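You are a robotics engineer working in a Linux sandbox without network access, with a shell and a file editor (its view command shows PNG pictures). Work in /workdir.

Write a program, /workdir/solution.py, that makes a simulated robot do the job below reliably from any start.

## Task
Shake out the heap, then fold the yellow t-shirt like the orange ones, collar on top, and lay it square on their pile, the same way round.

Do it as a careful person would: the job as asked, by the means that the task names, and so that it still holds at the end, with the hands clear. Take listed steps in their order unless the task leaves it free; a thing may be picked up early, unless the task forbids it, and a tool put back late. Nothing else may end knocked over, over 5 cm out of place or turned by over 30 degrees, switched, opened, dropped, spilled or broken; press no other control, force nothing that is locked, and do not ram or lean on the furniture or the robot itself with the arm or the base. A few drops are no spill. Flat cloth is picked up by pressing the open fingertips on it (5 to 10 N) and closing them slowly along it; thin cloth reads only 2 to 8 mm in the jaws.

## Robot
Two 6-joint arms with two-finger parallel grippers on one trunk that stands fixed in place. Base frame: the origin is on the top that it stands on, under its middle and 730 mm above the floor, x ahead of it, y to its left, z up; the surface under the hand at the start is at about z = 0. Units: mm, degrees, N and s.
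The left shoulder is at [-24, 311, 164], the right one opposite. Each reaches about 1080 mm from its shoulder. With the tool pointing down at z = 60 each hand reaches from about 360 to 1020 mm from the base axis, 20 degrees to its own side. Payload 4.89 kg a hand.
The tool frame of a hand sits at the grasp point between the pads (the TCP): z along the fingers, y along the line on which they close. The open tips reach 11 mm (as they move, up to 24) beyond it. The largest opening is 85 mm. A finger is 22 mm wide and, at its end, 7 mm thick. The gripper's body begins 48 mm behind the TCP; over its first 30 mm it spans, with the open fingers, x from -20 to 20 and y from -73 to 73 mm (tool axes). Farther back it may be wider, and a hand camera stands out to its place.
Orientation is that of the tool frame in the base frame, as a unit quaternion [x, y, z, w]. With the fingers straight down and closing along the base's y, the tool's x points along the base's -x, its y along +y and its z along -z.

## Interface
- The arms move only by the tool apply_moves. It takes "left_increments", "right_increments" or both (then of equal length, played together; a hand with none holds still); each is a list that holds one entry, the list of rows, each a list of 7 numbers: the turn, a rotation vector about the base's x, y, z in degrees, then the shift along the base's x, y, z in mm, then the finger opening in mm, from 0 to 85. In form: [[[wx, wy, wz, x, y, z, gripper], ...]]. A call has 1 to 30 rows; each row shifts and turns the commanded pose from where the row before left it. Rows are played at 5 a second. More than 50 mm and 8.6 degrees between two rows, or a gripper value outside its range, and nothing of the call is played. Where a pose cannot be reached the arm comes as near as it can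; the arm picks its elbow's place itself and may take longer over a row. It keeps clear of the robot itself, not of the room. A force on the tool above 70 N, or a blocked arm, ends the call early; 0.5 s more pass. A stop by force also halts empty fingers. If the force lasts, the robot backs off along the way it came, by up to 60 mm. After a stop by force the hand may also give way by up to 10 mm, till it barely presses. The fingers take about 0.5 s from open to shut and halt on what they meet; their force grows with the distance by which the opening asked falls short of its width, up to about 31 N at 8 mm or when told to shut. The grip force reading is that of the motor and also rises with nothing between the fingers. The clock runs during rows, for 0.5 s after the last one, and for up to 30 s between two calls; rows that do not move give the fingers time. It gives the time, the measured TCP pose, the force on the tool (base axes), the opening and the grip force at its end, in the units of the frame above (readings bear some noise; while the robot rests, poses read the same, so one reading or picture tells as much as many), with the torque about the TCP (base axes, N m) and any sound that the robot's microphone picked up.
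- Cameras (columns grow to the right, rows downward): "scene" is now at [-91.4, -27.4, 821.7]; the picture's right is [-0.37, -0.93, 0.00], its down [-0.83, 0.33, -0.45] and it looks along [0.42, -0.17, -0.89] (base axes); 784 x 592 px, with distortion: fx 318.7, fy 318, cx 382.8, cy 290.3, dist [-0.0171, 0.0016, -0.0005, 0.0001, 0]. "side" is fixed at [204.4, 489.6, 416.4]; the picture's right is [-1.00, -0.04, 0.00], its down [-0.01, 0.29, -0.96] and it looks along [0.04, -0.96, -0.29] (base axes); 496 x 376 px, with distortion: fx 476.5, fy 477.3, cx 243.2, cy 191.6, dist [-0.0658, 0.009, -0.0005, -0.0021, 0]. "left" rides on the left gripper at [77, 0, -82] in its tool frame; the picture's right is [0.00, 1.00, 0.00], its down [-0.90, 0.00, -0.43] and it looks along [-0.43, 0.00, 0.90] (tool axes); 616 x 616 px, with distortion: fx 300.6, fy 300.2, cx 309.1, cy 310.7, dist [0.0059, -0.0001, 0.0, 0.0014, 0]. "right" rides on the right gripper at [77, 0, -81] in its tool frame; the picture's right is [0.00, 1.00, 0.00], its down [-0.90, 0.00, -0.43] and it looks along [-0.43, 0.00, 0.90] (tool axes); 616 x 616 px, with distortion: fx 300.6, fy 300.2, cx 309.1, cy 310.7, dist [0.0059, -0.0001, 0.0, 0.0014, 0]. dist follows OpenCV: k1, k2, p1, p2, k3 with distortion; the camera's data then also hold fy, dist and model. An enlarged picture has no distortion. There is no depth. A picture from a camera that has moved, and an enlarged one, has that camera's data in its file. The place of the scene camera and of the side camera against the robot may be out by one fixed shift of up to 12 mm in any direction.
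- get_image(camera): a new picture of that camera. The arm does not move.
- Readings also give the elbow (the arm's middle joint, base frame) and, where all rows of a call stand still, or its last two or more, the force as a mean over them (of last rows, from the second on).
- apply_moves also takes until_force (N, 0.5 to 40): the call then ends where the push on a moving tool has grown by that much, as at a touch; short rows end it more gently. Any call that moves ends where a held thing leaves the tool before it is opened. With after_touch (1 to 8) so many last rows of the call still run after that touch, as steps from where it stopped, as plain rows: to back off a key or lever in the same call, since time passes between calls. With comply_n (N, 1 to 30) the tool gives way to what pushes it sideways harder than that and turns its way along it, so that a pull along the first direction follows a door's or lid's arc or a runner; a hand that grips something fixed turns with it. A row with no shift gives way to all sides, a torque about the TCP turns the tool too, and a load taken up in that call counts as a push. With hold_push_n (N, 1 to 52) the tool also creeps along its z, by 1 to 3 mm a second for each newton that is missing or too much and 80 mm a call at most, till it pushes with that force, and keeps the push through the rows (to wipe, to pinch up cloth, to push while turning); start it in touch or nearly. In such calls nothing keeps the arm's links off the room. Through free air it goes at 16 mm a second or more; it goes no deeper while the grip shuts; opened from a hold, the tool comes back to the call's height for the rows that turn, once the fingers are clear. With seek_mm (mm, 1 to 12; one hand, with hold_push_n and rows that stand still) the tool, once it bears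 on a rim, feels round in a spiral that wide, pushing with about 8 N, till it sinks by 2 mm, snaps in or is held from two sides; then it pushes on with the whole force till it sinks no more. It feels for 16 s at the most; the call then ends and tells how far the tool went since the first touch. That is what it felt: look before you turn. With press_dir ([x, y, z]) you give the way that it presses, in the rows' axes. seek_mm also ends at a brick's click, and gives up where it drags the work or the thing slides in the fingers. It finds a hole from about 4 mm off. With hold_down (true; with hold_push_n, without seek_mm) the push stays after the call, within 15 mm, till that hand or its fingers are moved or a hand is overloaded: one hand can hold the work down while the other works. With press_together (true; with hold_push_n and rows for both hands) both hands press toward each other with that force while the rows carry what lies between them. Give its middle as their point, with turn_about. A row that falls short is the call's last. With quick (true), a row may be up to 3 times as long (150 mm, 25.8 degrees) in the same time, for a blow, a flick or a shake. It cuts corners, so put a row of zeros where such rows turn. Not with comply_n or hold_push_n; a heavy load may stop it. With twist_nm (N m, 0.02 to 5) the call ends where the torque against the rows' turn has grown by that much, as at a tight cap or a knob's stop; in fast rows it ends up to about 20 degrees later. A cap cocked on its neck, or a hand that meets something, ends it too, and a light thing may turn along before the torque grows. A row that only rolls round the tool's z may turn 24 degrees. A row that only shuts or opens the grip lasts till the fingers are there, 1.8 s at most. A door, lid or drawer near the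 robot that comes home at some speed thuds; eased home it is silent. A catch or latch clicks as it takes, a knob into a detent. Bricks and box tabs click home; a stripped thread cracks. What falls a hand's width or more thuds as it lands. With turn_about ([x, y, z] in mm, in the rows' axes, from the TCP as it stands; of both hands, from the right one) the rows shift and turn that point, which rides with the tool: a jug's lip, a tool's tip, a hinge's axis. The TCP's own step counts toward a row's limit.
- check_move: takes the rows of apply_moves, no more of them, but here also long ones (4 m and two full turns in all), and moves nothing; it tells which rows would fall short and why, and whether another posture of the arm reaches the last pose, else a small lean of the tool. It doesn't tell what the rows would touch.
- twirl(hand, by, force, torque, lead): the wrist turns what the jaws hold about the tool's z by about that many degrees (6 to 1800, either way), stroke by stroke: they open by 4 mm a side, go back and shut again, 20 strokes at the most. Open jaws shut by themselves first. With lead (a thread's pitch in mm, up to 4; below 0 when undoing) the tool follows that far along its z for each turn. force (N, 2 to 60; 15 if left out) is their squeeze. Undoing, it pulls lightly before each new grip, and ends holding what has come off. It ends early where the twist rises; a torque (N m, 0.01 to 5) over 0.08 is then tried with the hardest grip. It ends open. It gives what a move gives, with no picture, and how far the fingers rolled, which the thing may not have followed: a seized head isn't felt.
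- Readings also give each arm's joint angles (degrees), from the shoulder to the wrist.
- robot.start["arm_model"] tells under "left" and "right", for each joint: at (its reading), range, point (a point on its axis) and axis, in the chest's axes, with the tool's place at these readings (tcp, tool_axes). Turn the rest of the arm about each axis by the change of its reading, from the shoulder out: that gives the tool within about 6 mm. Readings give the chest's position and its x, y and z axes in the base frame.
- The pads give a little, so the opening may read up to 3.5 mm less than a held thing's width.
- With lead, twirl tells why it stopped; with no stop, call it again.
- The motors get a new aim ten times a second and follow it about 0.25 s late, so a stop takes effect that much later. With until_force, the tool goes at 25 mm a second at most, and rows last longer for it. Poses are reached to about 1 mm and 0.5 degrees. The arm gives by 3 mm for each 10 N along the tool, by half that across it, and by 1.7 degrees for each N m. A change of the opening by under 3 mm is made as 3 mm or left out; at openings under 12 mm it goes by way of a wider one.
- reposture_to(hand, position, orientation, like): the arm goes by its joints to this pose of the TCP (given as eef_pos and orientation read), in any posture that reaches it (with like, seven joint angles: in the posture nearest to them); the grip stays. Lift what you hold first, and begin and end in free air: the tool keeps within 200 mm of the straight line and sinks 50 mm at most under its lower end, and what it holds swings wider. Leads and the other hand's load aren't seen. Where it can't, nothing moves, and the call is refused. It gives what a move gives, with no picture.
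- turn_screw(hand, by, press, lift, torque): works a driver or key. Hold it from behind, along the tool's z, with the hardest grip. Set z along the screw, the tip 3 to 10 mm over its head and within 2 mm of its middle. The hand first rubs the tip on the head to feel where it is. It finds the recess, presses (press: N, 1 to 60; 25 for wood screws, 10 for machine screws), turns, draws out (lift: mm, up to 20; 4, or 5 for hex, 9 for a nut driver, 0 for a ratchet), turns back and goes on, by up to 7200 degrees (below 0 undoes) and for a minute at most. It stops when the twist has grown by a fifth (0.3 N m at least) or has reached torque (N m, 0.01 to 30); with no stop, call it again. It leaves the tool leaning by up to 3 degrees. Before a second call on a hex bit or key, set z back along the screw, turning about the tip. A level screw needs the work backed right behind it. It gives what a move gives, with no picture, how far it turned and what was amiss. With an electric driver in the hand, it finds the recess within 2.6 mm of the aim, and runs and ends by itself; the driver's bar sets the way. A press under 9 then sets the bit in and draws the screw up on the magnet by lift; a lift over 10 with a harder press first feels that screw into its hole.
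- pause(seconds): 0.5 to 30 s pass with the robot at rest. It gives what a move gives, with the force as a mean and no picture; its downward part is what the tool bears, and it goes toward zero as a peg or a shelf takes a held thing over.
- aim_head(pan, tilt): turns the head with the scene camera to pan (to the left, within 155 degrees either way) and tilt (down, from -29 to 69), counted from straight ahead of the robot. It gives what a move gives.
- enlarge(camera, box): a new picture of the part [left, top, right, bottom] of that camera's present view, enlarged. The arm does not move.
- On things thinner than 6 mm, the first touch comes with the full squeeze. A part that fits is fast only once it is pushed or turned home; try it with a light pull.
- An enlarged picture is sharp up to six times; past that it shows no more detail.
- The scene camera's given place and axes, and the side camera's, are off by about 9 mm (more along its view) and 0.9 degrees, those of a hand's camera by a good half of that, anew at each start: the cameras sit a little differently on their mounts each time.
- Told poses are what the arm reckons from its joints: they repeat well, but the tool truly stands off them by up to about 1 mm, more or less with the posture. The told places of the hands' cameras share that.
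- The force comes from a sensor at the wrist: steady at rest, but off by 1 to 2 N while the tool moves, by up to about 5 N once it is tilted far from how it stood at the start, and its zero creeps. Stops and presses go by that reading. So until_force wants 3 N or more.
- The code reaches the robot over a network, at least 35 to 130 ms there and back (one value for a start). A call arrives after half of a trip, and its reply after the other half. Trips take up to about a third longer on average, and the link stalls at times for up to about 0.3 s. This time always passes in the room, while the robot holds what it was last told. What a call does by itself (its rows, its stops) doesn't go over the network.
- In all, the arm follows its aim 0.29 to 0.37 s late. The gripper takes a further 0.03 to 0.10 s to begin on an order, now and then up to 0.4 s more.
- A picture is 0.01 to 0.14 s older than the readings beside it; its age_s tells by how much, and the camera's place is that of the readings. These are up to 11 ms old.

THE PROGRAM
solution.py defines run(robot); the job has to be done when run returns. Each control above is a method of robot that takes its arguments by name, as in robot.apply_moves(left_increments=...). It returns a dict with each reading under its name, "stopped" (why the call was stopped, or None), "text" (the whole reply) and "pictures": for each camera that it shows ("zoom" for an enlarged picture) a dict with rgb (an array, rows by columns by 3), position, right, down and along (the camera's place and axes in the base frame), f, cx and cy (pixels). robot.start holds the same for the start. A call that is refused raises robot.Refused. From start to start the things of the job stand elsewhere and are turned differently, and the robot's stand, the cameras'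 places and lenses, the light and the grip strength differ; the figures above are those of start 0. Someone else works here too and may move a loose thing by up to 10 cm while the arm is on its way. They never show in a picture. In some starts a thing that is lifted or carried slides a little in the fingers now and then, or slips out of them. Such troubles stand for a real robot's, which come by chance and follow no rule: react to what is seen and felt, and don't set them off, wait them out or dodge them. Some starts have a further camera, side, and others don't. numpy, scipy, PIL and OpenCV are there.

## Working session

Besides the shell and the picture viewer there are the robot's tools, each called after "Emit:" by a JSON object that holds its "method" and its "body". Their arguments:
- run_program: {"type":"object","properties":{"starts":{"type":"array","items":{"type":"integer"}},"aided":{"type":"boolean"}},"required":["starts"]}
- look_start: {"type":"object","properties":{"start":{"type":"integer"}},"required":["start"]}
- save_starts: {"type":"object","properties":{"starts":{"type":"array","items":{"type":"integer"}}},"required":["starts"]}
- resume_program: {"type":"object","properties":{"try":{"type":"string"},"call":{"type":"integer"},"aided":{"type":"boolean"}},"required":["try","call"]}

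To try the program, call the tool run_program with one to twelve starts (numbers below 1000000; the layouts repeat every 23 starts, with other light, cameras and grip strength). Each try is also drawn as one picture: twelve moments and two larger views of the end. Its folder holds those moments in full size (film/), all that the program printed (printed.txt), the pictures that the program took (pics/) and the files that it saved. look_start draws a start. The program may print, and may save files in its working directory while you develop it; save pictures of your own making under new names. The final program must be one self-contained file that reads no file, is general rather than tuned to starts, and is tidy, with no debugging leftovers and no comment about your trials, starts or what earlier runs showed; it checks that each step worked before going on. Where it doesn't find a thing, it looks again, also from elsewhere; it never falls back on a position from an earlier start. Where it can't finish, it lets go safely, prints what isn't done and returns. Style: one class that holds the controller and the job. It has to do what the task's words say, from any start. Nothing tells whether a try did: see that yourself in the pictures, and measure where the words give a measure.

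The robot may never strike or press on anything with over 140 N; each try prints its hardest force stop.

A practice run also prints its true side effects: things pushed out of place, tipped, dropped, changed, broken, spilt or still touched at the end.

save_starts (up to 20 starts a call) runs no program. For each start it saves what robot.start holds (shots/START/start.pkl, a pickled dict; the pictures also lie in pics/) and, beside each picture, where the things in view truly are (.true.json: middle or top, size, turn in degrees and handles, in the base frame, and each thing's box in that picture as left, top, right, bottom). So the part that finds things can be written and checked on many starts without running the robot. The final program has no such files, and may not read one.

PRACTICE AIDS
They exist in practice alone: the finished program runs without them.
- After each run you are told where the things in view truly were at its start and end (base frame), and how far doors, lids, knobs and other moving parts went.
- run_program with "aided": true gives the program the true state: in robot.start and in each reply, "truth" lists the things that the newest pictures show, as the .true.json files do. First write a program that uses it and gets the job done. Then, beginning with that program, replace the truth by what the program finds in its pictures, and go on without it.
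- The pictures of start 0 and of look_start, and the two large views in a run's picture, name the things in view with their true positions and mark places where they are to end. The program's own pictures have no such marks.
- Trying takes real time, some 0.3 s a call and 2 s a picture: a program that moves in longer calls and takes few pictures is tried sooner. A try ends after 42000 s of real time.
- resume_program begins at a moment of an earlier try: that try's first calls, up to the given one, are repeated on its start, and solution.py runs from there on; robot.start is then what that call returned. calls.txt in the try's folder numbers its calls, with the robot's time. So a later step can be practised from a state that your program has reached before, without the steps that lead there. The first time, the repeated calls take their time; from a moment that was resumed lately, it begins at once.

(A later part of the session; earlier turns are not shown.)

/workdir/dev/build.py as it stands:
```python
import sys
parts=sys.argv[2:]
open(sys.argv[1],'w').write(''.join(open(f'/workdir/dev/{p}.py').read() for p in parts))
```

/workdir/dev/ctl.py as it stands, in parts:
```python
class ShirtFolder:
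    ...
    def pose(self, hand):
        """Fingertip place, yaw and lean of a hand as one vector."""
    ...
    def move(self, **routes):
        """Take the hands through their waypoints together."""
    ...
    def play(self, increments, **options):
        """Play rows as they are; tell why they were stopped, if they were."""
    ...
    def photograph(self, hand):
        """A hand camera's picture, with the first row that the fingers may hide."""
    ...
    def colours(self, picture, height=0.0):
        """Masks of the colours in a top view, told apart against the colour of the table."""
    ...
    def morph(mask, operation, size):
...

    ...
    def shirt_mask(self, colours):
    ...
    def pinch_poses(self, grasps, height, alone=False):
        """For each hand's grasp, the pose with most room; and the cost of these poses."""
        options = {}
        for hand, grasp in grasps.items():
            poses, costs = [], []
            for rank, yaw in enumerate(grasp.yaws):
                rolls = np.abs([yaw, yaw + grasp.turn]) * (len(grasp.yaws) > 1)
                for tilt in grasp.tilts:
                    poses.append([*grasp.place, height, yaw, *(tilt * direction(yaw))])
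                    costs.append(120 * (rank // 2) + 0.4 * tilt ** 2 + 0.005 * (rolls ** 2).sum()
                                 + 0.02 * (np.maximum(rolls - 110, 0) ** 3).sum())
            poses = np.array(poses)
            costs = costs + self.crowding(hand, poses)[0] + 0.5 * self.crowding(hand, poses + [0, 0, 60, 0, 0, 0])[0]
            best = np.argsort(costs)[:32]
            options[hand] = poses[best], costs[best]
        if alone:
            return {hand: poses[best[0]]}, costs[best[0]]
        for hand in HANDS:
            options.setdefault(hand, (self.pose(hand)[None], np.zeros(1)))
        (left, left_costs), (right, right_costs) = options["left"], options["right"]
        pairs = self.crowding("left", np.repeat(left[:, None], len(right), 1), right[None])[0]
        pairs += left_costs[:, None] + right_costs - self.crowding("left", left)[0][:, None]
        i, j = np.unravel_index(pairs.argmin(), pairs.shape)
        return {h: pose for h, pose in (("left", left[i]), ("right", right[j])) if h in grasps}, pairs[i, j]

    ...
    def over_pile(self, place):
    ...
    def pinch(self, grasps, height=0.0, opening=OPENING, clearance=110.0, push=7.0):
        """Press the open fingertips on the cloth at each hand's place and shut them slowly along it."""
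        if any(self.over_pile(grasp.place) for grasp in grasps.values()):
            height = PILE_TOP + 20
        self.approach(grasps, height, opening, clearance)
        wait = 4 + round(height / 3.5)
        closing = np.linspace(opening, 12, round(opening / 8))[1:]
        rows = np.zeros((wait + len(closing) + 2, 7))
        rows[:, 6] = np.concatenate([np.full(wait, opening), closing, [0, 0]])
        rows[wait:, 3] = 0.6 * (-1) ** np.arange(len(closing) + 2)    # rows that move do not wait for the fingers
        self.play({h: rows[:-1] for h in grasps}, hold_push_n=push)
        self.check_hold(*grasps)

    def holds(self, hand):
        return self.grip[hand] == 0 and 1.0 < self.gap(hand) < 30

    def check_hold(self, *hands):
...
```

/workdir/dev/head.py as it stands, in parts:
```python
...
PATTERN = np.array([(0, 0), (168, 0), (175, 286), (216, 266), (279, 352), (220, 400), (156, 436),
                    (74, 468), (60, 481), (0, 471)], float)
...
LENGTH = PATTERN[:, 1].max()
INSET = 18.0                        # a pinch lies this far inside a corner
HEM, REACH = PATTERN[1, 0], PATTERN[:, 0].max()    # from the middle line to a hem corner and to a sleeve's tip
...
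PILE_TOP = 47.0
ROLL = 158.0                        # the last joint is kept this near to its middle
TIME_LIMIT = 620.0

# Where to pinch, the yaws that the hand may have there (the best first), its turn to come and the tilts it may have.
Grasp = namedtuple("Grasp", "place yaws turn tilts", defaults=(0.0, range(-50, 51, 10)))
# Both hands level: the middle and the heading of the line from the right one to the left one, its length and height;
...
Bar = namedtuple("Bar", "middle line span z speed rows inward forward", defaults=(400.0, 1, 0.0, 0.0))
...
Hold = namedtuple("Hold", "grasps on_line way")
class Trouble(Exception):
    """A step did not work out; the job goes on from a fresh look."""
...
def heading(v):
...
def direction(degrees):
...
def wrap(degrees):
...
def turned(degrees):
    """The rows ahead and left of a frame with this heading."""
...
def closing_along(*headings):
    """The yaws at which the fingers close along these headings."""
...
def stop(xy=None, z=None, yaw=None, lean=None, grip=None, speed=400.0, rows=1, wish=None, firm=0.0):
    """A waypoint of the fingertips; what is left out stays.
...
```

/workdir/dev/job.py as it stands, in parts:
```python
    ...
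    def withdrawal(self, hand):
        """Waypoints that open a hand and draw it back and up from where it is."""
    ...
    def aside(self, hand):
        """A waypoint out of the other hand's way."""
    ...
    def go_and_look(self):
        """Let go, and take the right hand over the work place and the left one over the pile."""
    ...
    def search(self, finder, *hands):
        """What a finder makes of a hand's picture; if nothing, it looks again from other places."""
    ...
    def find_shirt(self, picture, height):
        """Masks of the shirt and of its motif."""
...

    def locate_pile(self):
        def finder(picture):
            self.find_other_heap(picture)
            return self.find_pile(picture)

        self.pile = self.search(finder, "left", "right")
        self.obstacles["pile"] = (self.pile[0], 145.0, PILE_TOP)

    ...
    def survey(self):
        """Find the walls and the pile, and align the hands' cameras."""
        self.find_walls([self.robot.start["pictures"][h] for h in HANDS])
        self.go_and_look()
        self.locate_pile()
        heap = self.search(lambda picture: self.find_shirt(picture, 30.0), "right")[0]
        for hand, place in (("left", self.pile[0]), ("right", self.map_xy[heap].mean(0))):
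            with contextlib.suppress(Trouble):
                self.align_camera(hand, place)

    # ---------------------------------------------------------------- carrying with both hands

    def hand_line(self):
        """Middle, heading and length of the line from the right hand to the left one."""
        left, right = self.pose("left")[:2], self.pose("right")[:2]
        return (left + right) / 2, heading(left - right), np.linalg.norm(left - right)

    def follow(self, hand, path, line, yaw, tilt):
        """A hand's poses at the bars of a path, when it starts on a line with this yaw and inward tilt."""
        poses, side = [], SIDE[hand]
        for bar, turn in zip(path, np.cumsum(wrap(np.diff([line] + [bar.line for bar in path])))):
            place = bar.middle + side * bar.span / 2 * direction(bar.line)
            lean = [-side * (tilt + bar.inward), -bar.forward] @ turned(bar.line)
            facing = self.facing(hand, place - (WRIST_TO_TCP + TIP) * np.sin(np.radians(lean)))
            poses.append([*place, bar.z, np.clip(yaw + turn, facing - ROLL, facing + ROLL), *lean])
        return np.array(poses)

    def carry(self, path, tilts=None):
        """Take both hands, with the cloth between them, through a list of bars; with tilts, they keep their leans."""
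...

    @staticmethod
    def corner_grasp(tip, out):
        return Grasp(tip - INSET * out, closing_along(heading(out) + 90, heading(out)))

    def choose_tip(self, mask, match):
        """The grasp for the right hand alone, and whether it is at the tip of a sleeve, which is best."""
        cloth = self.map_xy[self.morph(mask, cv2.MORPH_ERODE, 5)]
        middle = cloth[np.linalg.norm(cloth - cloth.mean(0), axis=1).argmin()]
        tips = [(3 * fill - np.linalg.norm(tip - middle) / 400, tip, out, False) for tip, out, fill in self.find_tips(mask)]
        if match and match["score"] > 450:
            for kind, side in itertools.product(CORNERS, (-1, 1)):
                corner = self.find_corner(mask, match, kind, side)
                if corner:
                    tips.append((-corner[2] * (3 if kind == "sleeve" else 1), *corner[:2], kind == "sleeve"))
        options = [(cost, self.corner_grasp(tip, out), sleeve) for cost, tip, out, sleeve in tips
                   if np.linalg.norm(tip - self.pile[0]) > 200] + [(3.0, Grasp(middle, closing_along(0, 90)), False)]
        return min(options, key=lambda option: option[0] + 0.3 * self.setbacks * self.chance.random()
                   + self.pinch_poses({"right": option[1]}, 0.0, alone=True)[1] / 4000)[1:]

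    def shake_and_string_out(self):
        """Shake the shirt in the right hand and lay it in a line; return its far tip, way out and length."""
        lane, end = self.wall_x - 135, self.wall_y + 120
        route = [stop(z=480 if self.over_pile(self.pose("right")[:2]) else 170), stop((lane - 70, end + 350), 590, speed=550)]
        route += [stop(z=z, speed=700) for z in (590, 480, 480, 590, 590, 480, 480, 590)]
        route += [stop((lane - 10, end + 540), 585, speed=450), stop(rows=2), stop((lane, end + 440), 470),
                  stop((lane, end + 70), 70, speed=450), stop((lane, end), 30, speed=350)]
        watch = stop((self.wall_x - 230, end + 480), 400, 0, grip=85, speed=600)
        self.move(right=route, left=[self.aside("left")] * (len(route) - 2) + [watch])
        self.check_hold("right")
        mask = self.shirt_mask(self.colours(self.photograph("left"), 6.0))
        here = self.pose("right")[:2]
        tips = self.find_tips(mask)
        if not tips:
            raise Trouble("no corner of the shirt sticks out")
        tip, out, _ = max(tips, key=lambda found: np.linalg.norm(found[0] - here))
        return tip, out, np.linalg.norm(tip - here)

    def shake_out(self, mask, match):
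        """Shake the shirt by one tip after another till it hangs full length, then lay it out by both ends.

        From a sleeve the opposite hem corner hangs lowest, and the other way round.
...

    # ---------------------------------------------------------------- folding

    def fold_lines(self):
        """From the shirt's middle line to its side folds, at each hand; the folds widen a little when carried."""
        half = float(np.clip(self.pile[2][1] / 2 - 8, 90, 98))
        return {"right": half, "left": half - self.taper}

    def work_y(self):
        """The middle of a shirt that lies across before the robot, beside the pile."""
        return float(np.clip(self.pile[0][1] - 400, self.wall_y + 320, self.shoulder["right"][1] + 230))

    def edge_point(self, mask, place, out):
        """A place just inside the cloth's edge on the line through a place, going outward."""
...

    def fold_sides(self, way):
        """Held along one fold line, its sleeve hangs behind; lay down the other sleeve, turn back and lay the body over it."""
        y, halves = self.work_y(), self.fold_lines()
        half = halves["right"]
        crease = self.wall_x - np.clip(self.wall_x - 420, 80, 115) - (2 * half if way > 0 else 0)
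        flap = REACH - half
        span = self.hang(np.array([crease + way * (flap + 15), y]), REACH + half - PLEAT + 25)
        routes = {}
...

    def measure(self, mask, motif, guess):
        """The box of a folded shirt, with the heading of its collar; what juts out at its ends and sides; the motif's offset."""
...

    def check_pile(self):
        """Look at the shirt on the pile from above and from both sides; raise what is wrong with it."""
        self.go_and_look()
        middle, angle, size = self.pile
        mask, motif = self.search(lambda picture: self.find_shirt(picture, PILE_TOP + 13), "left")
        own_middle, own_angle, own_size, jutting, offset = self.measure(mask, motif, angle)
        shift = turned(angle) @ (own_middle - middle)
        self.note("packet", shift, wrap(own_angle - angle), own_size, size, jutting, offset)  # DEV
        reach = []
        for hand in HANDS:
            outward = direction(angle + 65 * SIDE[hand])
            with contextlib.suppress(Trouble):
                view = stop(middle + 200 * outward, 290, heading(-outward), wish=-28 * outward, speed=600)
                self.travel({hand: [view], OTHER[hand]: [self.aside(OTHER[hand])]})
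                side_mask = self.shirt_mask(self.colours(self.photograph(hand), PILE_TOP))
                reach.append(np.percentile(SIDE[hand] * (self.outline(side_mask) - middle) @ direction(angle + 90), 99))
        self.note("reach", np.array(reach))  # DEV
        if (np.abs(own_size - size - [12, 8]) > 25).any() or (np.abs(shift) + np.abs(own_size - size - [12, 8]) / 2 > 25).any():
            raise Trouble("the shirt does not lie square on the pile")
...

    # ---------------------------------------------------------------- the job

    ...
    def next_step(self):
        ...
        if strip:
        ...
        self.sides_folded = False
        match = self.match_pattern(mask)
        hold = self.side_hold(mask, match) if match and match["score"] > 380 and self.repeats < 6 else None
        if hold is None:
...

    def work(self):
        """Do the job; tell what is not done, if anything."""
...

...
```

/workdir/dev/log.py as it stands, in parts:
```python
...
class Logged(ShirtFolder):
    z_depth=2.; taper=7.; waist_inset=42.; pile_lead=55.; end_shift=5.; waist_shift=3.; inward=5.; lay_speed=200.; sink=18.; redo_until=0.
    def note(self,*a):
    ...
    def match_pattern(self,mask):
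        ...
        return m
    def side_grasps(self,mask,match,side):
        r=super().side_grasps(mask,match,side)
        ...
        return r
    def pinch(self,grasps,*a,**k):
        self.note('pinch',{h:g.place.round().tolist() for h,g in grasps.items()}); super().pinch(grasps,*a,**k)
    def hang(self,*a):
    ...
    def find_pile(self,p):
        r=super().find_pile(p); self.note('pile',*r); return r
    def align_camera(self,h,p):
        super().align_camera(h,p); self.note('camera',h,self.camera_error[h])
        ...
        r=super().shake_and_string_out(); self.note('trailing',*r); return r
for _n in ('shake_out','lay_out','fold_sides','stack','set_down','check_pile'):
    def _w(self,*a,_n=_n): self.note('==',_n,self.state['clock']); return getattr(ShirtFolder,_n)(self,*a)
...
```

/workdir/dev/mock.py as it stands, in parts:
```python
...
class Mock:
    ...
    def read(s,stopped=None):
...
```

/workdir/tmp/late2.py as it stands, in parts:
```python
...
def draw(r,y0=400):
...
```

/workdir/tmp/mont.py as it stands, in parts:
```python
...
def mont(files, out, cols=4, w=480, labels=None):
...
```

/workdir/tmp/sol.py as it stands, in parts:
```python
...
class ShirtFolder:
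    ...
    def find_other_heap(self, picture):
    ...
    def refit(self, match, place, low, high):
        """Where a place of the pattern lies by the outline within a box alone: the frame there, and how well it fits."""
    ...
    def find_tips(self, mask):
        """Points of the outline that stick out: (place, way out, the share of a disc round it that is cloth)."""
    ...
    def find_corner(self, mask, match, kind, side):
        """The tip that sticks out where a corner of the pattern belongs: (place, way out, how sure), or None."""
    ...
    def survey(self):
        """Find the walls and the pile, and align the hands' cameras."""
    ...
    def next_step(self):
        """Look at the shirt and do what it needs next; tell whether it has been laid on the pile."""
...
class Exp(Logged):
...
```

```bash
cd /workdir
python3 - <<'E'
import re
def sub(path, old, new):
    s=open(path).read(); assert s.count(old)==1,(path,old[:60],s.count(old)); open(path,'w').write(s.replace(old,new))
def between(path,a,b,new):
    s=open(path).read(); i=s.index(a); j=s.index(b,i); open(path,'w').write(s[:i]+new+s[j:])
H,C,J='dev/head.py','dev/ctl.py','dev/job.py'
sub(H,'''# Where to pinch, the yaws that the hand may have there (the best first), its turn to come and the tilts it may have.
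Grasp = namedtuple("Grasp", "place yaws turn tilts", defaults=(0.0, range(-50, 51, 10)))''',
'''# Where to pinch, the yaws that the hand may have there (the best first), the way out to the cloth's edge,
# the hand's turn to come and the tilts it may have.
Grasp = namedtuple("Grasp", "place yaws out turn tilts", defaults=(np.zeros(2), 0.0, range(-50, 51, 10)))''')
sub(H,'''INSET = 18.0 ''','''UPPER_SLEEVE = 195.0                # from the middle line to where a side is held for laying the shirt out
INSET = 18.0 ''')
sub(H,'''TIME_LIMIT = 620.0
''','''TIME_LIMIT, REDO_LIMIT = 620.0, 420.0
''')
sub(C,'''                for tilt in grasp.tilts:
                    poses.append([*grasp.place, height, yaw, *(tilt * direction(yaw))])''',
'''                place = grasp.place - 13 * abs(grasp.out @ direction(yaw + 90)) * grasp.out    # both fingers on the cloth
                for tilt in grasp.tilts:
                    poses.append([*place, height, yaw, *(tilt * direction(yaw))])''')
between(C,'''        wait = 4 + round(height / 3.5)''','''        self.check_hold(*grasps)''','''        wait = 4 + round(height / 3.5)
        closing = np.linspace(opening, 12, round(opening / 8))[1:]
        rows = np.zeros((wait + len(closing) + 4, 7))
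        rows[:-4, 6] = np.concatenate([np.full(wait, opening), closing])
        rows[wait:, 3] = 0.6 * (-1) ** np.arange(len(closing) + 4)    # rows that move do not wait for the fingers
        rows[-1, 5] = 12
        if self.slow_pinch:  # DEV
            self.play({h: rows[:-3] for h in grasps}, hold_push_n=push); return self.check_hold(*grasps)  # DEV
        self.play({h: rows[:-4] for h in grasps}, hold_push_n=push)
        self.play({h: rows[-4:] for h in grasps})
''')
between(J,'''    @staticmethod
    def corner_grasp''','''    # ---------------------------------------------------------------- folding''','''    @staticmethod
    def corner_grasp(tip, out):
        return Grasp(tip - INSET * out, closing_along(*(heading(out) + 90 + skew for skew in (0, -25, 25, -50, 50, 90))), out)

    def choose_tip(self, mask, match):
        """The grasp for the right hand alone: best a sleeve's tip, then a corner beside a long fold, then any sharp tip."""
        cloth = self.map_xy[self.morph(mask, cv2.MORPH_ERODE, 5)]
        middle = cloth[np.linalg.norm(cloth - cloth.mean(0), axis=1).argmin()]
        end = cloth[np.linalg.norm(cloth - middle, axis=1).argmax()]
        fold = cloth[np.linalg.norm(cloth - end, axis=1).argmax()] - end
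        tips = []
        for tip, out, fill in self.find_tips(mask):
            beside = np.linalg.norm(fold) > 430 and abs((tip - end) @ direction(heading(fold) + 90)) > 160
            tips.append((3 * fill - np.linalg.norm(tip - middle) / 400 - beside, tip, out))
        if match and match["score"] > 450:
            sleeves = (self.find_corner(mask, match, "sleeve", side) for side in (-1, 1))
            tips += [(-3 * sure, tip, out) for tip, out, sure in filter(None, sleeves)]
        options = [(cost, self.corner_grasp(tip, out)) for cost, tip, out in tips
                   if np.linalg.norm(tip - self.pile[0]) > 200] + [(3.0, Grasp(middle, closing_along(0, 90)))]
        return min(options, key=lambda option: option[0] + 0.3 * self.setbacks * self.chance.random()
                   + self.pinch_poses({"right": option[1]}, 0.0, alone=True)[1] / 4000)[1]

    def shake_and_string_out(self):
        """Shake the shirt in the right hand and draw it out in a line; return its far tip, way out and length."""
        lane, end = self.wall_x - 135, self.wall_y + 120
        route = [stop(z=480 if self.over_pile(self.pose("right")[:2]) else 170), stop((lane - 60, end + 490), 590, speed=550)]
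        route += [stop(z=z, speed=700) for z in (590, 480, 480, 590, 590, 480, 480, 590)]
        route += [stop((lane, end + ahead), z, speed=speed, rows=rows) for ahead, z, speed, rows in self.string_path]
        watch = stop((self.wall_x - 230, end + 500), 400, 0, grip=85, speed=600)
        self.move(right=route, left=[self.aside("left")] * (len(route) - 3) + [watch])
        self.check_hold("right")
        mask = self.shirt_mask(self.colours(self.photograph("left"), 6.0))
        here = self.pose("right")[:2]
        tips = self.find_tips(mask)
        if not tips:
            raise Trouble("no corner of the shirt sticks out")
        tip, out, _ = max(tips, key=lambda found: np.linalg.norm(found[0] - here))
        return tip, out, np.linalg.norm(tip - here)

    def shake_out(self, mask, match):
        """Shake the shirt by one tip after another till it hangs full length, then lay it out by both ends.

        From a sleeve the opposite hem corner hangs lowest, and the other way round.
        """
        grasp = self.choose_tip(mask, match)
        if grasp.place[1] > self.pose("left")[1] - 200:
            self.move(left=[self.aside("left")])
        for enough in (500, 495, 470, 450, 420):
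            self.pinch({"right": grasp}, clearance=150.0)
            tip, out, length = self.shake_and_string_out()
            grasp = self.corner_grasp(tip, out)
            if length > enough:
                break
            self.move(right=self.withdrawal("right"), left=[self.aside("left")])
        else:
            raise Trouble("the shirt stays tangled")
        self.pinch({"left": grasp})
        self.lay_by_ends()

    def shake(self, y, height):
        """Hang the shirt from both hands; return a maker of bars along x, and the bars that shake it."""
        x = max(self.wall_x - 250, 300)
        span = self.hang(np.array([x, y]), height)

        def bar(ahead, z, speed, rows=1):
            return Bar(np.array([ahead, y]), 90.0, span, z, speed, rows)

        return bar, [bar(x, height + dz, 700) for dz in (0, -90, -90, 0, 0)]

    def near_limit(self):
        return max(self.wall_x - 450, 205)

    def lay_by_ends(self):
        """Lay the shirt down, folded along its diagonal; on a narrow table its lower part gets the room."""
        bar, path = self.shake(min(self.wall_y + 500, self.pile[0][1] - 310), 390)
        near, far = self.near_limit(), self.wall_x - 75
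        spare = max(320 - (far - near), 0)
        self.carry(path + [bar(near, 390, 350), bar(near, 355, 250, 3), bar(far - 50 + 0.4 * spare, 70 + spare, 330),
                           bar(far + 0.35 * spare, 20 + 0.7 * spare, 250), bar(far, 20, 250)])

    def lay_by_side(self, way):
        """Lay the shirt down, away from the robot or toward it; the side that is held gets the room."""
        bar, path = self.shake(self.work_y(), 560)
        first, last = (self.near_limit(), self.wall_x - 50)[::way]
        self.carry(path + [bar(first, 520, 550), bar(first, abs(last - first) + 10, 450, 2),
                           bar(last - 50 * way, 70, 330), bar(last, 20, 250)])

''')
between(J,'''    def fold_lines(self):''','''    def work_y(self):''','''    def fold_lines(self):
        """From the shirt's middle line to its side folds, at each hand."""
        half = float(np.clip(self.pile[2][1] / 2 + self.widen, 102, 110))
        return {"right": half, "left": half - self.taper}

''')
between(J,'''    def side_grasps(self''','''    def fold_sides(self''','''    def top_grasp(self, mask, match, across, low, high):
        """The place at the shirt's upper edge so far across, by the outline from low to high across; and how well that fits."""
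        place = np.array([across, np.interp(abs(across), *PATTERN[7:3:-1].T)])
        side = np.sign(across)
        (point, local), fit = self.refit(match, place, (side * low, 415 if high < REACH else 300), (side * high, 490))
        return self.edge_point(mask, point, local[1]), fit

    def side_grasps(self, mask, match, side, face_up):
        """The ways to hold one side: grasps at the hem and the top, whether on the fold line, and how sure they are."""
        axes, halves = match["frame"][1], self.fold_lines()
        across = heading(axes[0])
        shoulder, shoulder_fit = self.top_grasp(mask, match, side * halves["right"], -30, 185)
        (corner, local), hem_fit = self.refit(match, np.array([side * HEM, 0.0]), (20 * side, -5), (180 * side, 130))
        hem = self.edge_point(mask, corner - side * (HEM - halves["left"]) * local[0], -local[1])
        self.note("fits", side, shoulder_fit, hem_fit, np.linalg.norm(shoulder - hem))  # DEV
        if face_up and min(shoulder_fit, hem_fit) > 0.62 and 395 < np.linalg.norm(shoulder - hem) < 465 and abs(axes[0, 0]) > 0.85:
            closings = closing_along(*(across + skew for skew in (0, -10, 10, -20, 20)))
            yield Grasp(hem, closings), Grasp(shoulder, closings), True, shoulder_fit + hem_fit + 1.5
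        corner, sleeve = (self.find_corner(mask, match, kind, side) for kind in ("hem", "sleeve"))
        if corner is None:
            return
        upper, upper_fit = self.top_grasp(mask, match, side * UPPER_SLEEVE, 40, REACH + 5)
        if upper_fit > 0.56:
            closings = closing_along(*(across - 25 * side + skew for skew in (0, -25, 25, -50, 50, 90)))
            yield self.corner_grasp(*corner[:2]), Grasp(upper, closings, axes[1]), False, upper_fit + corner[2] + 0.3
        if sleeve:
            yield self.corner_grasp(*corner[:2]), self.corner_grasp(*sleeve[:2]), False, sleeve[2] + corner[2]

    def side_hold(self, mask, match, face_up):
        """The best hold of one side of the shirt that the arms can take, if any."""
        best, most = None, 0.0
        for side in (-1, 1):
            for hem, top, on_line, sure in self.side_grasps(mask, match, side, face_up):
                turn = wrap(90 - heading(hem.place - top.place))
                if abs(turn) > 145 or self.over_pile(hem.place) or self.over_pile(top.place):
                    continue
                grasps = {"left": hem._replace(turn=turn), "right": top._replace(turn=turn)}
                merit = sure - self.pinch_poses(grasps, 0.0)[1] / 6000
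                self.note("side", side, hem.place.round(), top.place.round(), on_line, sure, merit, turn)  # DEV
                if merit > most:
                    outward = side * direction(heading(match["frame"][1][0]) + turn)
                    best, most = Hold(grasps, on_line, 1 if outward[0] > 0 else -1), merit
        return best

''')
sub(J,'''        if (np.abs(size - [LENGTH - 8, sum(self.fold_lines().values()) + 5]) < [35, 22]).all() \\
                and (jutting < [32, 24]).all() and offset[0] > 0 and abs(offset[1]) < 22:''',
'''        if (np.abs(size - [LENGTH - 8, self.pile[2][1] + 4]) < [30, self.strip_slack]).all() \\
                and (jutting < [26, 18]).all() and offset[0] > 0 and abs(offset[1]) < 22:''')
between(J,'''    def check_pile(self):''','''    # ---------------------------------------------------------------- the job''','''    def check_pile(self):
        """Look at the shirt on the pile from above; raise what is wrong with it."""
        def finder(picture):
            return *self.find_shirt(picture, PILE_TOP + 13), self.colours(picture, PILE_TOP)["orange"]

        self.go_and_look()
        middle, angle, size = self.pile
        mask, motif, orange = self.search(finder, "left")
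        own_middle, own_angle, own_size, jutting, offset = self.measure(mask, motif, angle)
        shift, larger = turned(angle) @ (own_middle - middle), own_size - size - [10, 8]
        uncovered = self.morph(orange & ~self.morph(mask, cv2.MORPH_DILATE, 27), cv2.MORPH_OPEN, 5)
        self.note("packet", shift, wrap(own_angle - angle), own_size, size, jutting, offset, uncovered.sum())  # DEV
        if (np.maximum(np.abs(larger), np.abs(shift) + np.abs(larger) / 2) > 23).any() or uncovered.sum() > 250:
            raise Trouble("the shirt does not lie square on the pile")
        if abs(offset[1]) > 25 or (jutting > [24, 17]).any():
            raise Trouble("the shirt on the pile is not folded neatly")

''')
between(J,'''        match = self.match_pattern(mask)
        hold =''','''    def work(self):''','''        with contextlib.suppress(Trouble):
            self.locate_pile(places=1)
        match, hold = self.match_pattern(mask), None
        if match and match["score"] > 380 and self.repeats < 5:
            origin, axes = match["frame"]
            face_up = (np.linalg.norm(self.map_xy[motif] - origin - 325 * axes[1], axis=1) < 90).sum() > 25
            hold = self.side_hold(mask, match, face_up)
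        if hold is None:
            self.repeats = 0
            self.shake_out(mask, match)
            return False
        self.note("hold", hold[1:], face_up)  # DEV
        self.pinch(hold.grasps)
        if hold.on_line:
            self.fold_sides(hold.way)
            self.repeats = 0
        else:
            self.lay_by_side(hold.way if face_up else -hold.way)
        return False

''')
sub(J,'''        with contextlib.suppress(Trouble):
            self.locate_pile(places=1)
        match, hold''','''        match, hold''')
sub(J,'''        self.go_and_look()
        mask, motif = self.search(lambda picture: self.find_shirt(picture, 9.0''','''        self.go_and_look()
        if not self.sides_folded:
            with contextlib.suppress(Trouble):
                self.keep_pile(self.photograph("left"))
        mask, motif = self.search(lambda picture: self.find_shirt(picture, 9.0''')
between(J,'''    def locate_pile(self):''','''    def align_camera''','''    def keep_pile(self, picture):
        """Note where the pile and the other heap are in a picture."""
        self.find_other_heap(picture)
        self.pile = self.find_pile(picture)
        self.obstacles["pile"] = (self.pile[0], 145.0, PILE_TOP)

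''')
s=open(J).read().replace('self.locate_pile()','self.search(self.keep_pile, "left", "right")'); open(J,'w').write(s)
L='dev/log.py'
sub(L,'''z_depth=2.; taper=7.; waist_inset=42.; pile_lead=55.; end_shift=5.; waist_shift=3.; inward=5.; lay_speed=200.; sink=18.; redo_until=0.''',
'''z_depth=2.; taper=5.; widen=6.; strip_slack=22.; waist_inset=42.; pile_lead=55.; end_shift=-7.; waist_shift=3.; inward=5.; lay_speed=200.; sink=18.; redo_until=0.; slow_pinch=False
    string_path=((650,585,450,1),(650,585,450,1),(500,520,450,1),(200,280,500,1),(50,70,450,1),(0,30,350,1))''')
between(L,'''    def side_grasps(''','''    def pinch(''','')
sub(L,"'shake_out','lay_out',","'shake_out','lay_by_ends','lay_by_side',")
E
grep -n "Grasp(" dev/job.py; sed -n 1,40p tmp/plan3.py
```

```text
126:        return Grasp(tip - INSET * out, closing_along(*(heading(out) + 90 + skew for skew in (0, -25, 25, -50, 50, 90))), out)
142:                   if np.linalg.norm(tip - self.pile[0]) > 200] + [(3.0, Grasp(middle, closing_along(0, 90)))]
245:            yield Grasp(hem, closings), Grasp(shoulder, closings), True, shoulder_fit + hem_fit + 1.5
252:            yield self.corner_grasp(*corner[:2]), Grasp(upper, closings, axes[1]), False, upper_fit + corner[2] + 0.3
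337:        return {h: Grasp(poses[h][pick, 0, :2], [poses[h][pick, 0, 3]], tilts=[tilts[pick]]) for h, pick in zip(HANDS, picks)}
from late2 import *
ims=[];lab=[]
for s in sys.argv[1:]:
  for mode in ('side-','side+','z-','z+'):
    r=Mock(int(s)); f=m.Exp(r); notes=[]; f.plans.clear()
    f.note=lambda *a: notes.append(' '.join(str(np.round(x,1).tolist() if isinstance(x,(np.ndarray,float,np.floating)) else x) for x in a))
    try:
        f.survey(); notes.clear(); way=1 if mode[-1]=='+' else -1
        # flat shirt, held side toward `way`
        y=f.work_y(); x=r.wx-70-93 if way>0 else r.wx-70-170
        place(r,np.array([x,y]),-90)
        r.c.x[:,0]=np.minimum(r.c.x[:,0],r.wx-3)
        xs=x+way*93
        cl=m.closing_along(0,10,-10)
        g={'left':m.Grasp(np.array([xs,y+224]),cl),'right':m.Grasp(np.array([xs,y-205]),cl)}
        f.go_and_look(); t=r.clock; f.pinch(g)
        if mode[0]=='z': f.fold_sides(way)
        else: f.lay_out(y,way,m.REACH+93-m.PLEAT)
        f.go_and_look(); notes.append(f'reach t {r.clock-t:.0f}')
    except m.Trouble as e: notes.append('TROUBLE '+str(e))
    ims.append(draw(r)); lab.append(s+mode)
    print(s,mode,*[n.strip()[:100].replace('np.float64','') for n in notes if n.startswith(('TROU','      tight','waist','reach','span'))],sep=' | ',flush=True)
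mont(ims,'/workdir/tmp/m1.png',4,400,lab)
```

```bash
cd /workdir; python3 dev/build.py tmp/sol.py head ctl survey match job log ids e8; cd tmp; cat > plan4.py <<'E'
from late2 import *
import os
def hangby(r,f,parity,flip):
    """shirt folded on its diagonal, lying along the lane"""
    c=r.c; c.kb=.05;c.mu=.7;c.damp=.965
    H=np.array([168.,0]);S=np.array([-279.,352])
    if flip: H[0]*=-1;S[0]*=-1
    d=(S-H)/np.linalg.norm(S-H); n=np.array([-d[1],d[0]]); a=(c.uv-H)@d; b=(c.uv-H)@n
    y=r.wy+110+(569-a if parity>0 else a)
    c.x=np.c_[r.wx-135-np.abs(b)*0.3+0*b,y,4+np.abs(b)*0.05+(b>0)*8]; c.v*=0
    x=r.wx-135
    f.pinch({'right':f.corner_grasp(np.array([x,r.wy+110]),np.array([0,-1.])),'left':f.corner_grasp(np.array([x,r.wy+679]),np.array([0,1.]))})
    for h,p in(('right',S if parity>0 else H),('left',H if parity>0 else S)):
        I=np.argsort(np.linalg.norm(c.uv-p,axis=1))[:3]; c.pins[h]=(I,(c.x[I]-r.tip(h))*[1,1,0])
ims=[];lab=[]
for a in sys.argv[2:]:
  for parity,flip in((1,0),(1,1),(-1,0),(-1,1)):
    r=Mock(int(a)); f=m.Exp(r); notes=[]; f.plans.clear(); row=[]
    f.note=lambda *a: notes.append(' '.join(str(np.round(x,1).tolist() if isinstance(x,(np.ndarray,float,np.floating)) else x) for x in a))
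    try:
        f.survey(); f.go_and_look(); notes.clear(); hangby(r,f,parity,flip); f.lay_by_ends()
        def no(*a): raise m.Trouble('shake')
        f.shake_out=no
        for k in range(4):
            f.go_and_look(); row.append(draw(r))
            if f.next_step(): break
    except m.Trouble as e: notes.append('TROUBLE '+str(e))
    f.go_and_look(); row.append(draw(r)); row=(row+[np.zeros((330,520,3),np.uint8)]*5)[:5]; ims+=row; lab+=[f'{a} {parity} {flip}']+['']*4
    print(a,parity,flip,*[n.strip()[:90].replace('np.float64','') for n in notes if n.startswith(('TROU','      tight','waist','hold','match','side','box'))],sep=' | ',flush=True)
mont(ims,sys.argv[1],5,390,lab)
E
export OMP_NUM_THREADS=1 OPENBLAS_NUM_THREADS=1; (time python3 plan4.py /workdir/tmp/m1.png 0 1 > a.txt 2>&1) 2>&1 | grep real & python3 plan4.py /workdir/tmp/m2.png 11 13 > b.txt 2>&1; wait; cat a.txt b.txt
```

```text
real	0m57.820s
0 | 1 | 0 | match 1039 [683.0, -29.0] -141.6 | side 1 [579.0, 81.0] [248.0, -127.0] False 1.6 1.6 57.9 | side 1 [579.0, 81.0] [328.0, -43.0] False 0.9 0.8 63.8 | hold (False, -1) True | match 446 [303.0, -43.0] -80.3 | side 1 [207.0, -83.0] [193.0, -467.0] False 0.6 0.4 2.1 | hold (False, -1) True | match 733 [357.0, -38.0] -83.0 | side -1 [481.0, -72.0] [596.0, -409.0] False 1.3 1.2 -18.9 | side 1 [211.0, -80.0] [213.0, -461.0] False 1.4 1.3 -0.4 | side 1 [211.0, -80.0] [189.0, -451.0] False 0.9 0.8 3.3 | hold (False, -1) True | match 526 [356.0, -55.0] -83.6 | side 1 [256.0, -83.0] [306.0, -499.0] True 3.4000000953674316 3.4 -6.9 | side 1 [206.0, -89.0] [212.0, -477.0] False 1.9 1.7 -0.9 | side 1 [206.0, -89.0] [194.0, -467.0] False 1.3 1.2 1.9 | hold (True, -1) True
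0 | 1 | 1 | match 1129 [680.0, -28.0] -140.8 | side 1 [570.0, 71.0] [250.0, -128.0] False 1.6 1.6 58.1 | side 1 [570.0, 71.0] [247.0, -69.0] False 1.1 1.0 66.5 | hold (False, -1) False | match 926 [491.0, -54.0] -95.3 | side 1 [387.0, -60.0] [340.0, -478.0] True 3.4000000953674316 3.4 6.4 | hold (True, -1) True | box [412.4, -312.0] -95.0 [362.8, 151.1] [[71.2, 38.8], [28.5, 10.9]] [28.0, 35.0] | match 322 [23.0, -301.0] 7.6 | TROUBLE shake
0 | -1 | 0 | match 1149 [684.0, -337.0] 141.4 | side -1 [578.0, -444.0] [250.0, -242.0] False 1.8 1.7 121.7 | side -1 [578.0, -444.0] [247.0, -322.0] False 1.4 1.2 110.4 | hold (False, 1) False | match 615 [334.0, -44.0] -82.4 | side -1 [463.0, -132.0] [564.0, -412.0] False 0.4 0.4 -20.0 | side 1 [209.0, -107.0] [228.0, -478.0] False 0.5 0.4 -2.9 | hold (False, 1) True | match 859 [452.0, -45.0] -95.6 | side -1 [551.0, -72.0] [520.0, -493.0] True 3.299999952316284 3.2 4.2 | side -1 [603.0, -72.0] [602.0, -466.0] False 1.2 1.1 0.1 | side 1 [345.0, -69.0] [305.0, -465.0] True 3.200000047683716 3.2 5.9 | hold (True, 1) True | box [430.1, -275.3] -84.5 [460.3, 159.4] [[3.7, 9.9], [12.5, 12.8]] [77.5, -36.8] | match 311 [361.0, -499.0] 55.1 | TROUBLE shake
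0 | -1 | 1 | match 1175 [683.0, -336.0] 141.5 | side -1 [559.0, -435.0] [250.0, -240.0] False 1.8 1.7 122.3 | side -1 [559.0, -435.0] [247.0, -320.0] False 1.5 1.4 110.3 | hold (False, 1) True | match 890 [470.0, -42.0] -99.8 | side -1 [616.0, -94.0] [603.0, -455.0] False 0.9 0.7 2.1 | hold (False, 1) True | match 931 [445.0, -45.0] -97.5 | side -1 [546.0, -73.0] [496.0, -494.0] True 3.299999952316284 3.2 6.8 | side 1 [338.0, -63.0] [280.0, -465.0] True 3.200000047683716 3.1 8.2 | hold (True, 1) True | box [435.5, -274.9] -81.5 [438.0, 169.9] [[28.0, 19.8], [24.1, 19.6]] [55.9, -48.6] | match 302 [490.0, -49.0] -81.6 | TROUBLE shake
1 | 1 | 0 | match 975 [605.0, -38.0] -137.2 | side 1 [458.0, 53.0] [181.0, -165.0] False 1.7 1.6 51.7 | side 1 [458.0, 53.0] [174.0, -85.0] False 1.4 1.3 63.9 | hold (False, -1) True | match 389 [261.0, 54.0] -60.5 | side 1 [190.0, -19.0] [288.0, -389.0] False 1.3 1.2 -14.9 | side 1 [190.0, -19.0] [203.0, -373.0] False 1.1 1.0 -2.1 | hold (False, -1) True | match 384 [313.0, 27.0] -90.3 | side -1 [396.0, -25.0] [484.0, -381.0] False 0.4 0.1 -13.9 | hold (False, 1) True | match 372 [424.0, 52.0] -106.6 | TROUBLE shake
1 | 1 | 1 | match 970 [600.0, -44.0] -141.1 | side 1 [440.0, 40.0] [168.0, -141.0] False 1.5 1.3 56.5 | side 1 [440.0, 40.0] [168.0, -82.0] False 1.0 0.9 65.8 | hold (False, -1) False | match 449 [251.0, -423.0] 55.9 | TROUBLE shake
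1 | -1 | 0 | match 888 [597.0, -362.0] 137.2 | side -1 [467.0, -459.0] [177.0, -221.0] False 1.6 1.1 129.4 | side -1 [467.0, -459.0] [171.0, -290.0] False 1.0 0.5 119.7 | hold (False, 1) False | match 379 [376.0, -463.0] 117.5 | TROUBLE shake
1 | -1 | 1 | match 917 [592.0, -361.0] 138.3 | side -1 [471.0, -446.0] [165.0, -242.0] False 1.4 0.9 123.8 | side -1 [471.0, -446.0] [198.0, -324.0] False 0.9 0.3 114.1 | hold (False, 1) True | match 402 [399.0, 54.0] -110.5 | side -1 [432.0, 5.0] [347.0, -396.0] True 3.0999999046325684 3.0 12.0 | side -1 [485.0, 3.0] [442.0, -385.0] False 1.2 0.9 6.3 | side -1 [485.0, 3.0] [453.0, -384.0] False 0.7 0.4 4.7 | hold (True, 1) True | match 361 [306.0, -428.0] 62.5 | TROUBLE shake
11 | 1 | 0 | match 721 [633.0, -60.0] -141.4 | side 1 [528.0, 47.0] [222.0, -176.0] False 1.4 1.4 54.0 | side 1 [528.0, 47.0] [203.0, -100.0] False 1.0 1.0 65.7 | hold (False, -1) True | match 619 [349.0, 34.0] -83.3 | side -1 [467.0, -44.0] [556.0, -350.0] False 0.4 0.3 -16.2 | side 1 [215.0, -12.0] [199.0, -380.0] False 0.7 0.6 2.4 | hold (False, -1) True | match 621 [345.0, 44.0] -82.8 | side -1 [473.0, 16.0] [554.0, -338.0] False 0.6 0.5 -12.9 | side 1 [204.0, 10.0] [204.0, -368.0] False 0.8 0.7 -0.0 | hold (False, -1) True | match 614 [364.0, 31.0] -85.2 | side 1 [215.0, 4.0] [203.0, -381.0] False 0.9 0.8 1.8 | hold (False, -1) True
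11 | 1 | 1 | match 924 [633.0, -57.0] -139.4 | side 1 [518.0, 40.0] [204.0, -167.0] False 1.6 1.6 56.6 | side 1 [518.0, 40.0] [202.0, -107.0] False 1.1 1.0 65.1 | hold (False, -1) False | match 822 [441.0, 34.0] -96.7 | side -1 [536.0, 10.0] [554.0, -393.0] False 0.5 0.4 -2.5 | side 1 [286.0, 43.0] [231.0, -220.0] False 1.1 1.1 11.7 | hold (False, -1) True | match 473 [353.0, -29.0] -84.9 | side -1 [451.0, -36.0] [536.0, -310.0] False 0.5 0.5 -17.2 | side 1 [200.0, -55.0] [212.0, -334.0] False 1.1 1.0 -2.5 | hold (False, -1) True | match 392 [360.0, -29.0] -89.8 | side 1 [205.0, -44.0] [191.0, -322.0] False 1.2 1.1 2.9 | hold (False, -1) True
11 | -1 | 0 | match 1164 [626.0, -370.0] 140.7 | side -1 [526.0, -473.0] [194.0, -270.0] False 1.8 1.6 121.4 | side -1 [526.0, -473.0] [191.0, -350.0] False 1.4 1.1 110.2 | hold (False, 1) False | match 532 [336.0, 36.0] -83.8 | TROUBLE shake
11 | -1 | 1 | match 1038 [634.0, -369.0] 139.1 | side -1 [515.0, -456.0] [205.0, -257.0] False 1.7 1.5 122.8 | side -1 [515.0, -456.0] [198.0, -335.0] False 1.3 1.1 111.0 | hold (False, 1) True | match 414 [561.0, 68.0] -121.7 | TROUBLE shake
13 | 1 | 0 | match 867 [637.0, 45.0] -142.1 | side 1 [531.0, 149.0] [213.0, -42.0] False 1.5 1.4 59.0 | side 1 [531.0, 149.0] [213.0, -8.0] False 1.0 0.9 63.7 | hold (False, -1) True | match 644 [332.0, 38.0] -80.6 | side 1 [205.0, -10.0] [190.0, -376.0] False 0.8 0.7 2.3 | hold (False, -1) True | match 680 [353.0, 47.0] -81.1 | side 1 [210.0, -5.0] [223.0, -377.0] False 1.4 1.3 -2.1 | side 1 [210.0, -5.0] [199.0, -368.0] False 0.9 0.8 1.7 | hold (False, -1) True | match 478 [364.0, 36.0] -85.1 | side 1 [216.0, -12.0] [205.0, -381.0] False 1.4 1.3 1.6 | side 1 [216.0, -12.0] [178.0, -366.0] False 0.9 0.7 6.1 | hold (False, -1) True
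13 | 1 | 1 | match 1002 [632.0, 52.0] -138.7 | side 1 [514.0, 142.0] [203.0, -66.0] False 1.7 1.7 56.2 | hold (False, -1) False | match 732 [433.0, 37.0] -95.9 | side -1 [534.0, -9.0] [547.0, -392.0] False 0.5 0.4 -2.0 | hold (False, 1) True | match 1011 [450.0, 57.0] -99.2 | side -1 [544.0, 26.0] [566.0, -367.0] False 0.6 0.4 -3.2 | side 1 [346.0, 59.0] [275.0, -361.0] True 3.4000000953674316 3.3 9.5 | side 1 [296.0, 67.0] [224.0, -202.0] False 1.1 1.1 15.1 | hold (True, -1) True | match 308 [269.0, -438.0] 93.7 | TROUBLE shake
13 | -1 | 0 | match 791 [634.0, -261.0] 141.7 | side -1 [529.0, -367.0] [228.0, -153.0] False 1.4 1.3 125.4 | side -1 [529.0, -367.0] [270.0, -228.0] False 0.8 0.7 118.2 | hold (False, 1) False | match 449 [346.0, 31.0] -87.3 | side 1 [215.0, -12.0] [204.0, -392.0] False 0.5 0.4 1.6 | hold (False, -1) True | match 656 [330.0, 36.0] -85.8 | TROUBLE shake
13 | -1 | 1 | match 1097 [633.0, -263.0] 139.0 | side -1 [516.0, -351.0] [203.0, -149.0] False 1.7 1.6 122.9 | side -1 [516.0, -351.0] [198.0, -229.0] False 1.4 1.3 111.0 | hold (False, 1) True | match 855 [428.0, 41.0] -100.7 | side -1 [524.0, 6.0] [453.0, -411.0] True 3.299999952316284 3.2 9.7 | side 1 [349.0, 17.0] [241.0, -367.0] True 3.200000047683716 3.1 15.8 | side 1 [303.0, 11.0] [172.0, -309.0] False 0.6 0.5 22.3 | hold (True, 1) True | box [368.5, -198.3] -88.5 [461.2, 160.2] [[2.4, 12.2], [9.1, 12.9]] [75.0, -19.9] | match 327 [454.0, -431.0] 88.4 | TROUBLE shake
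```

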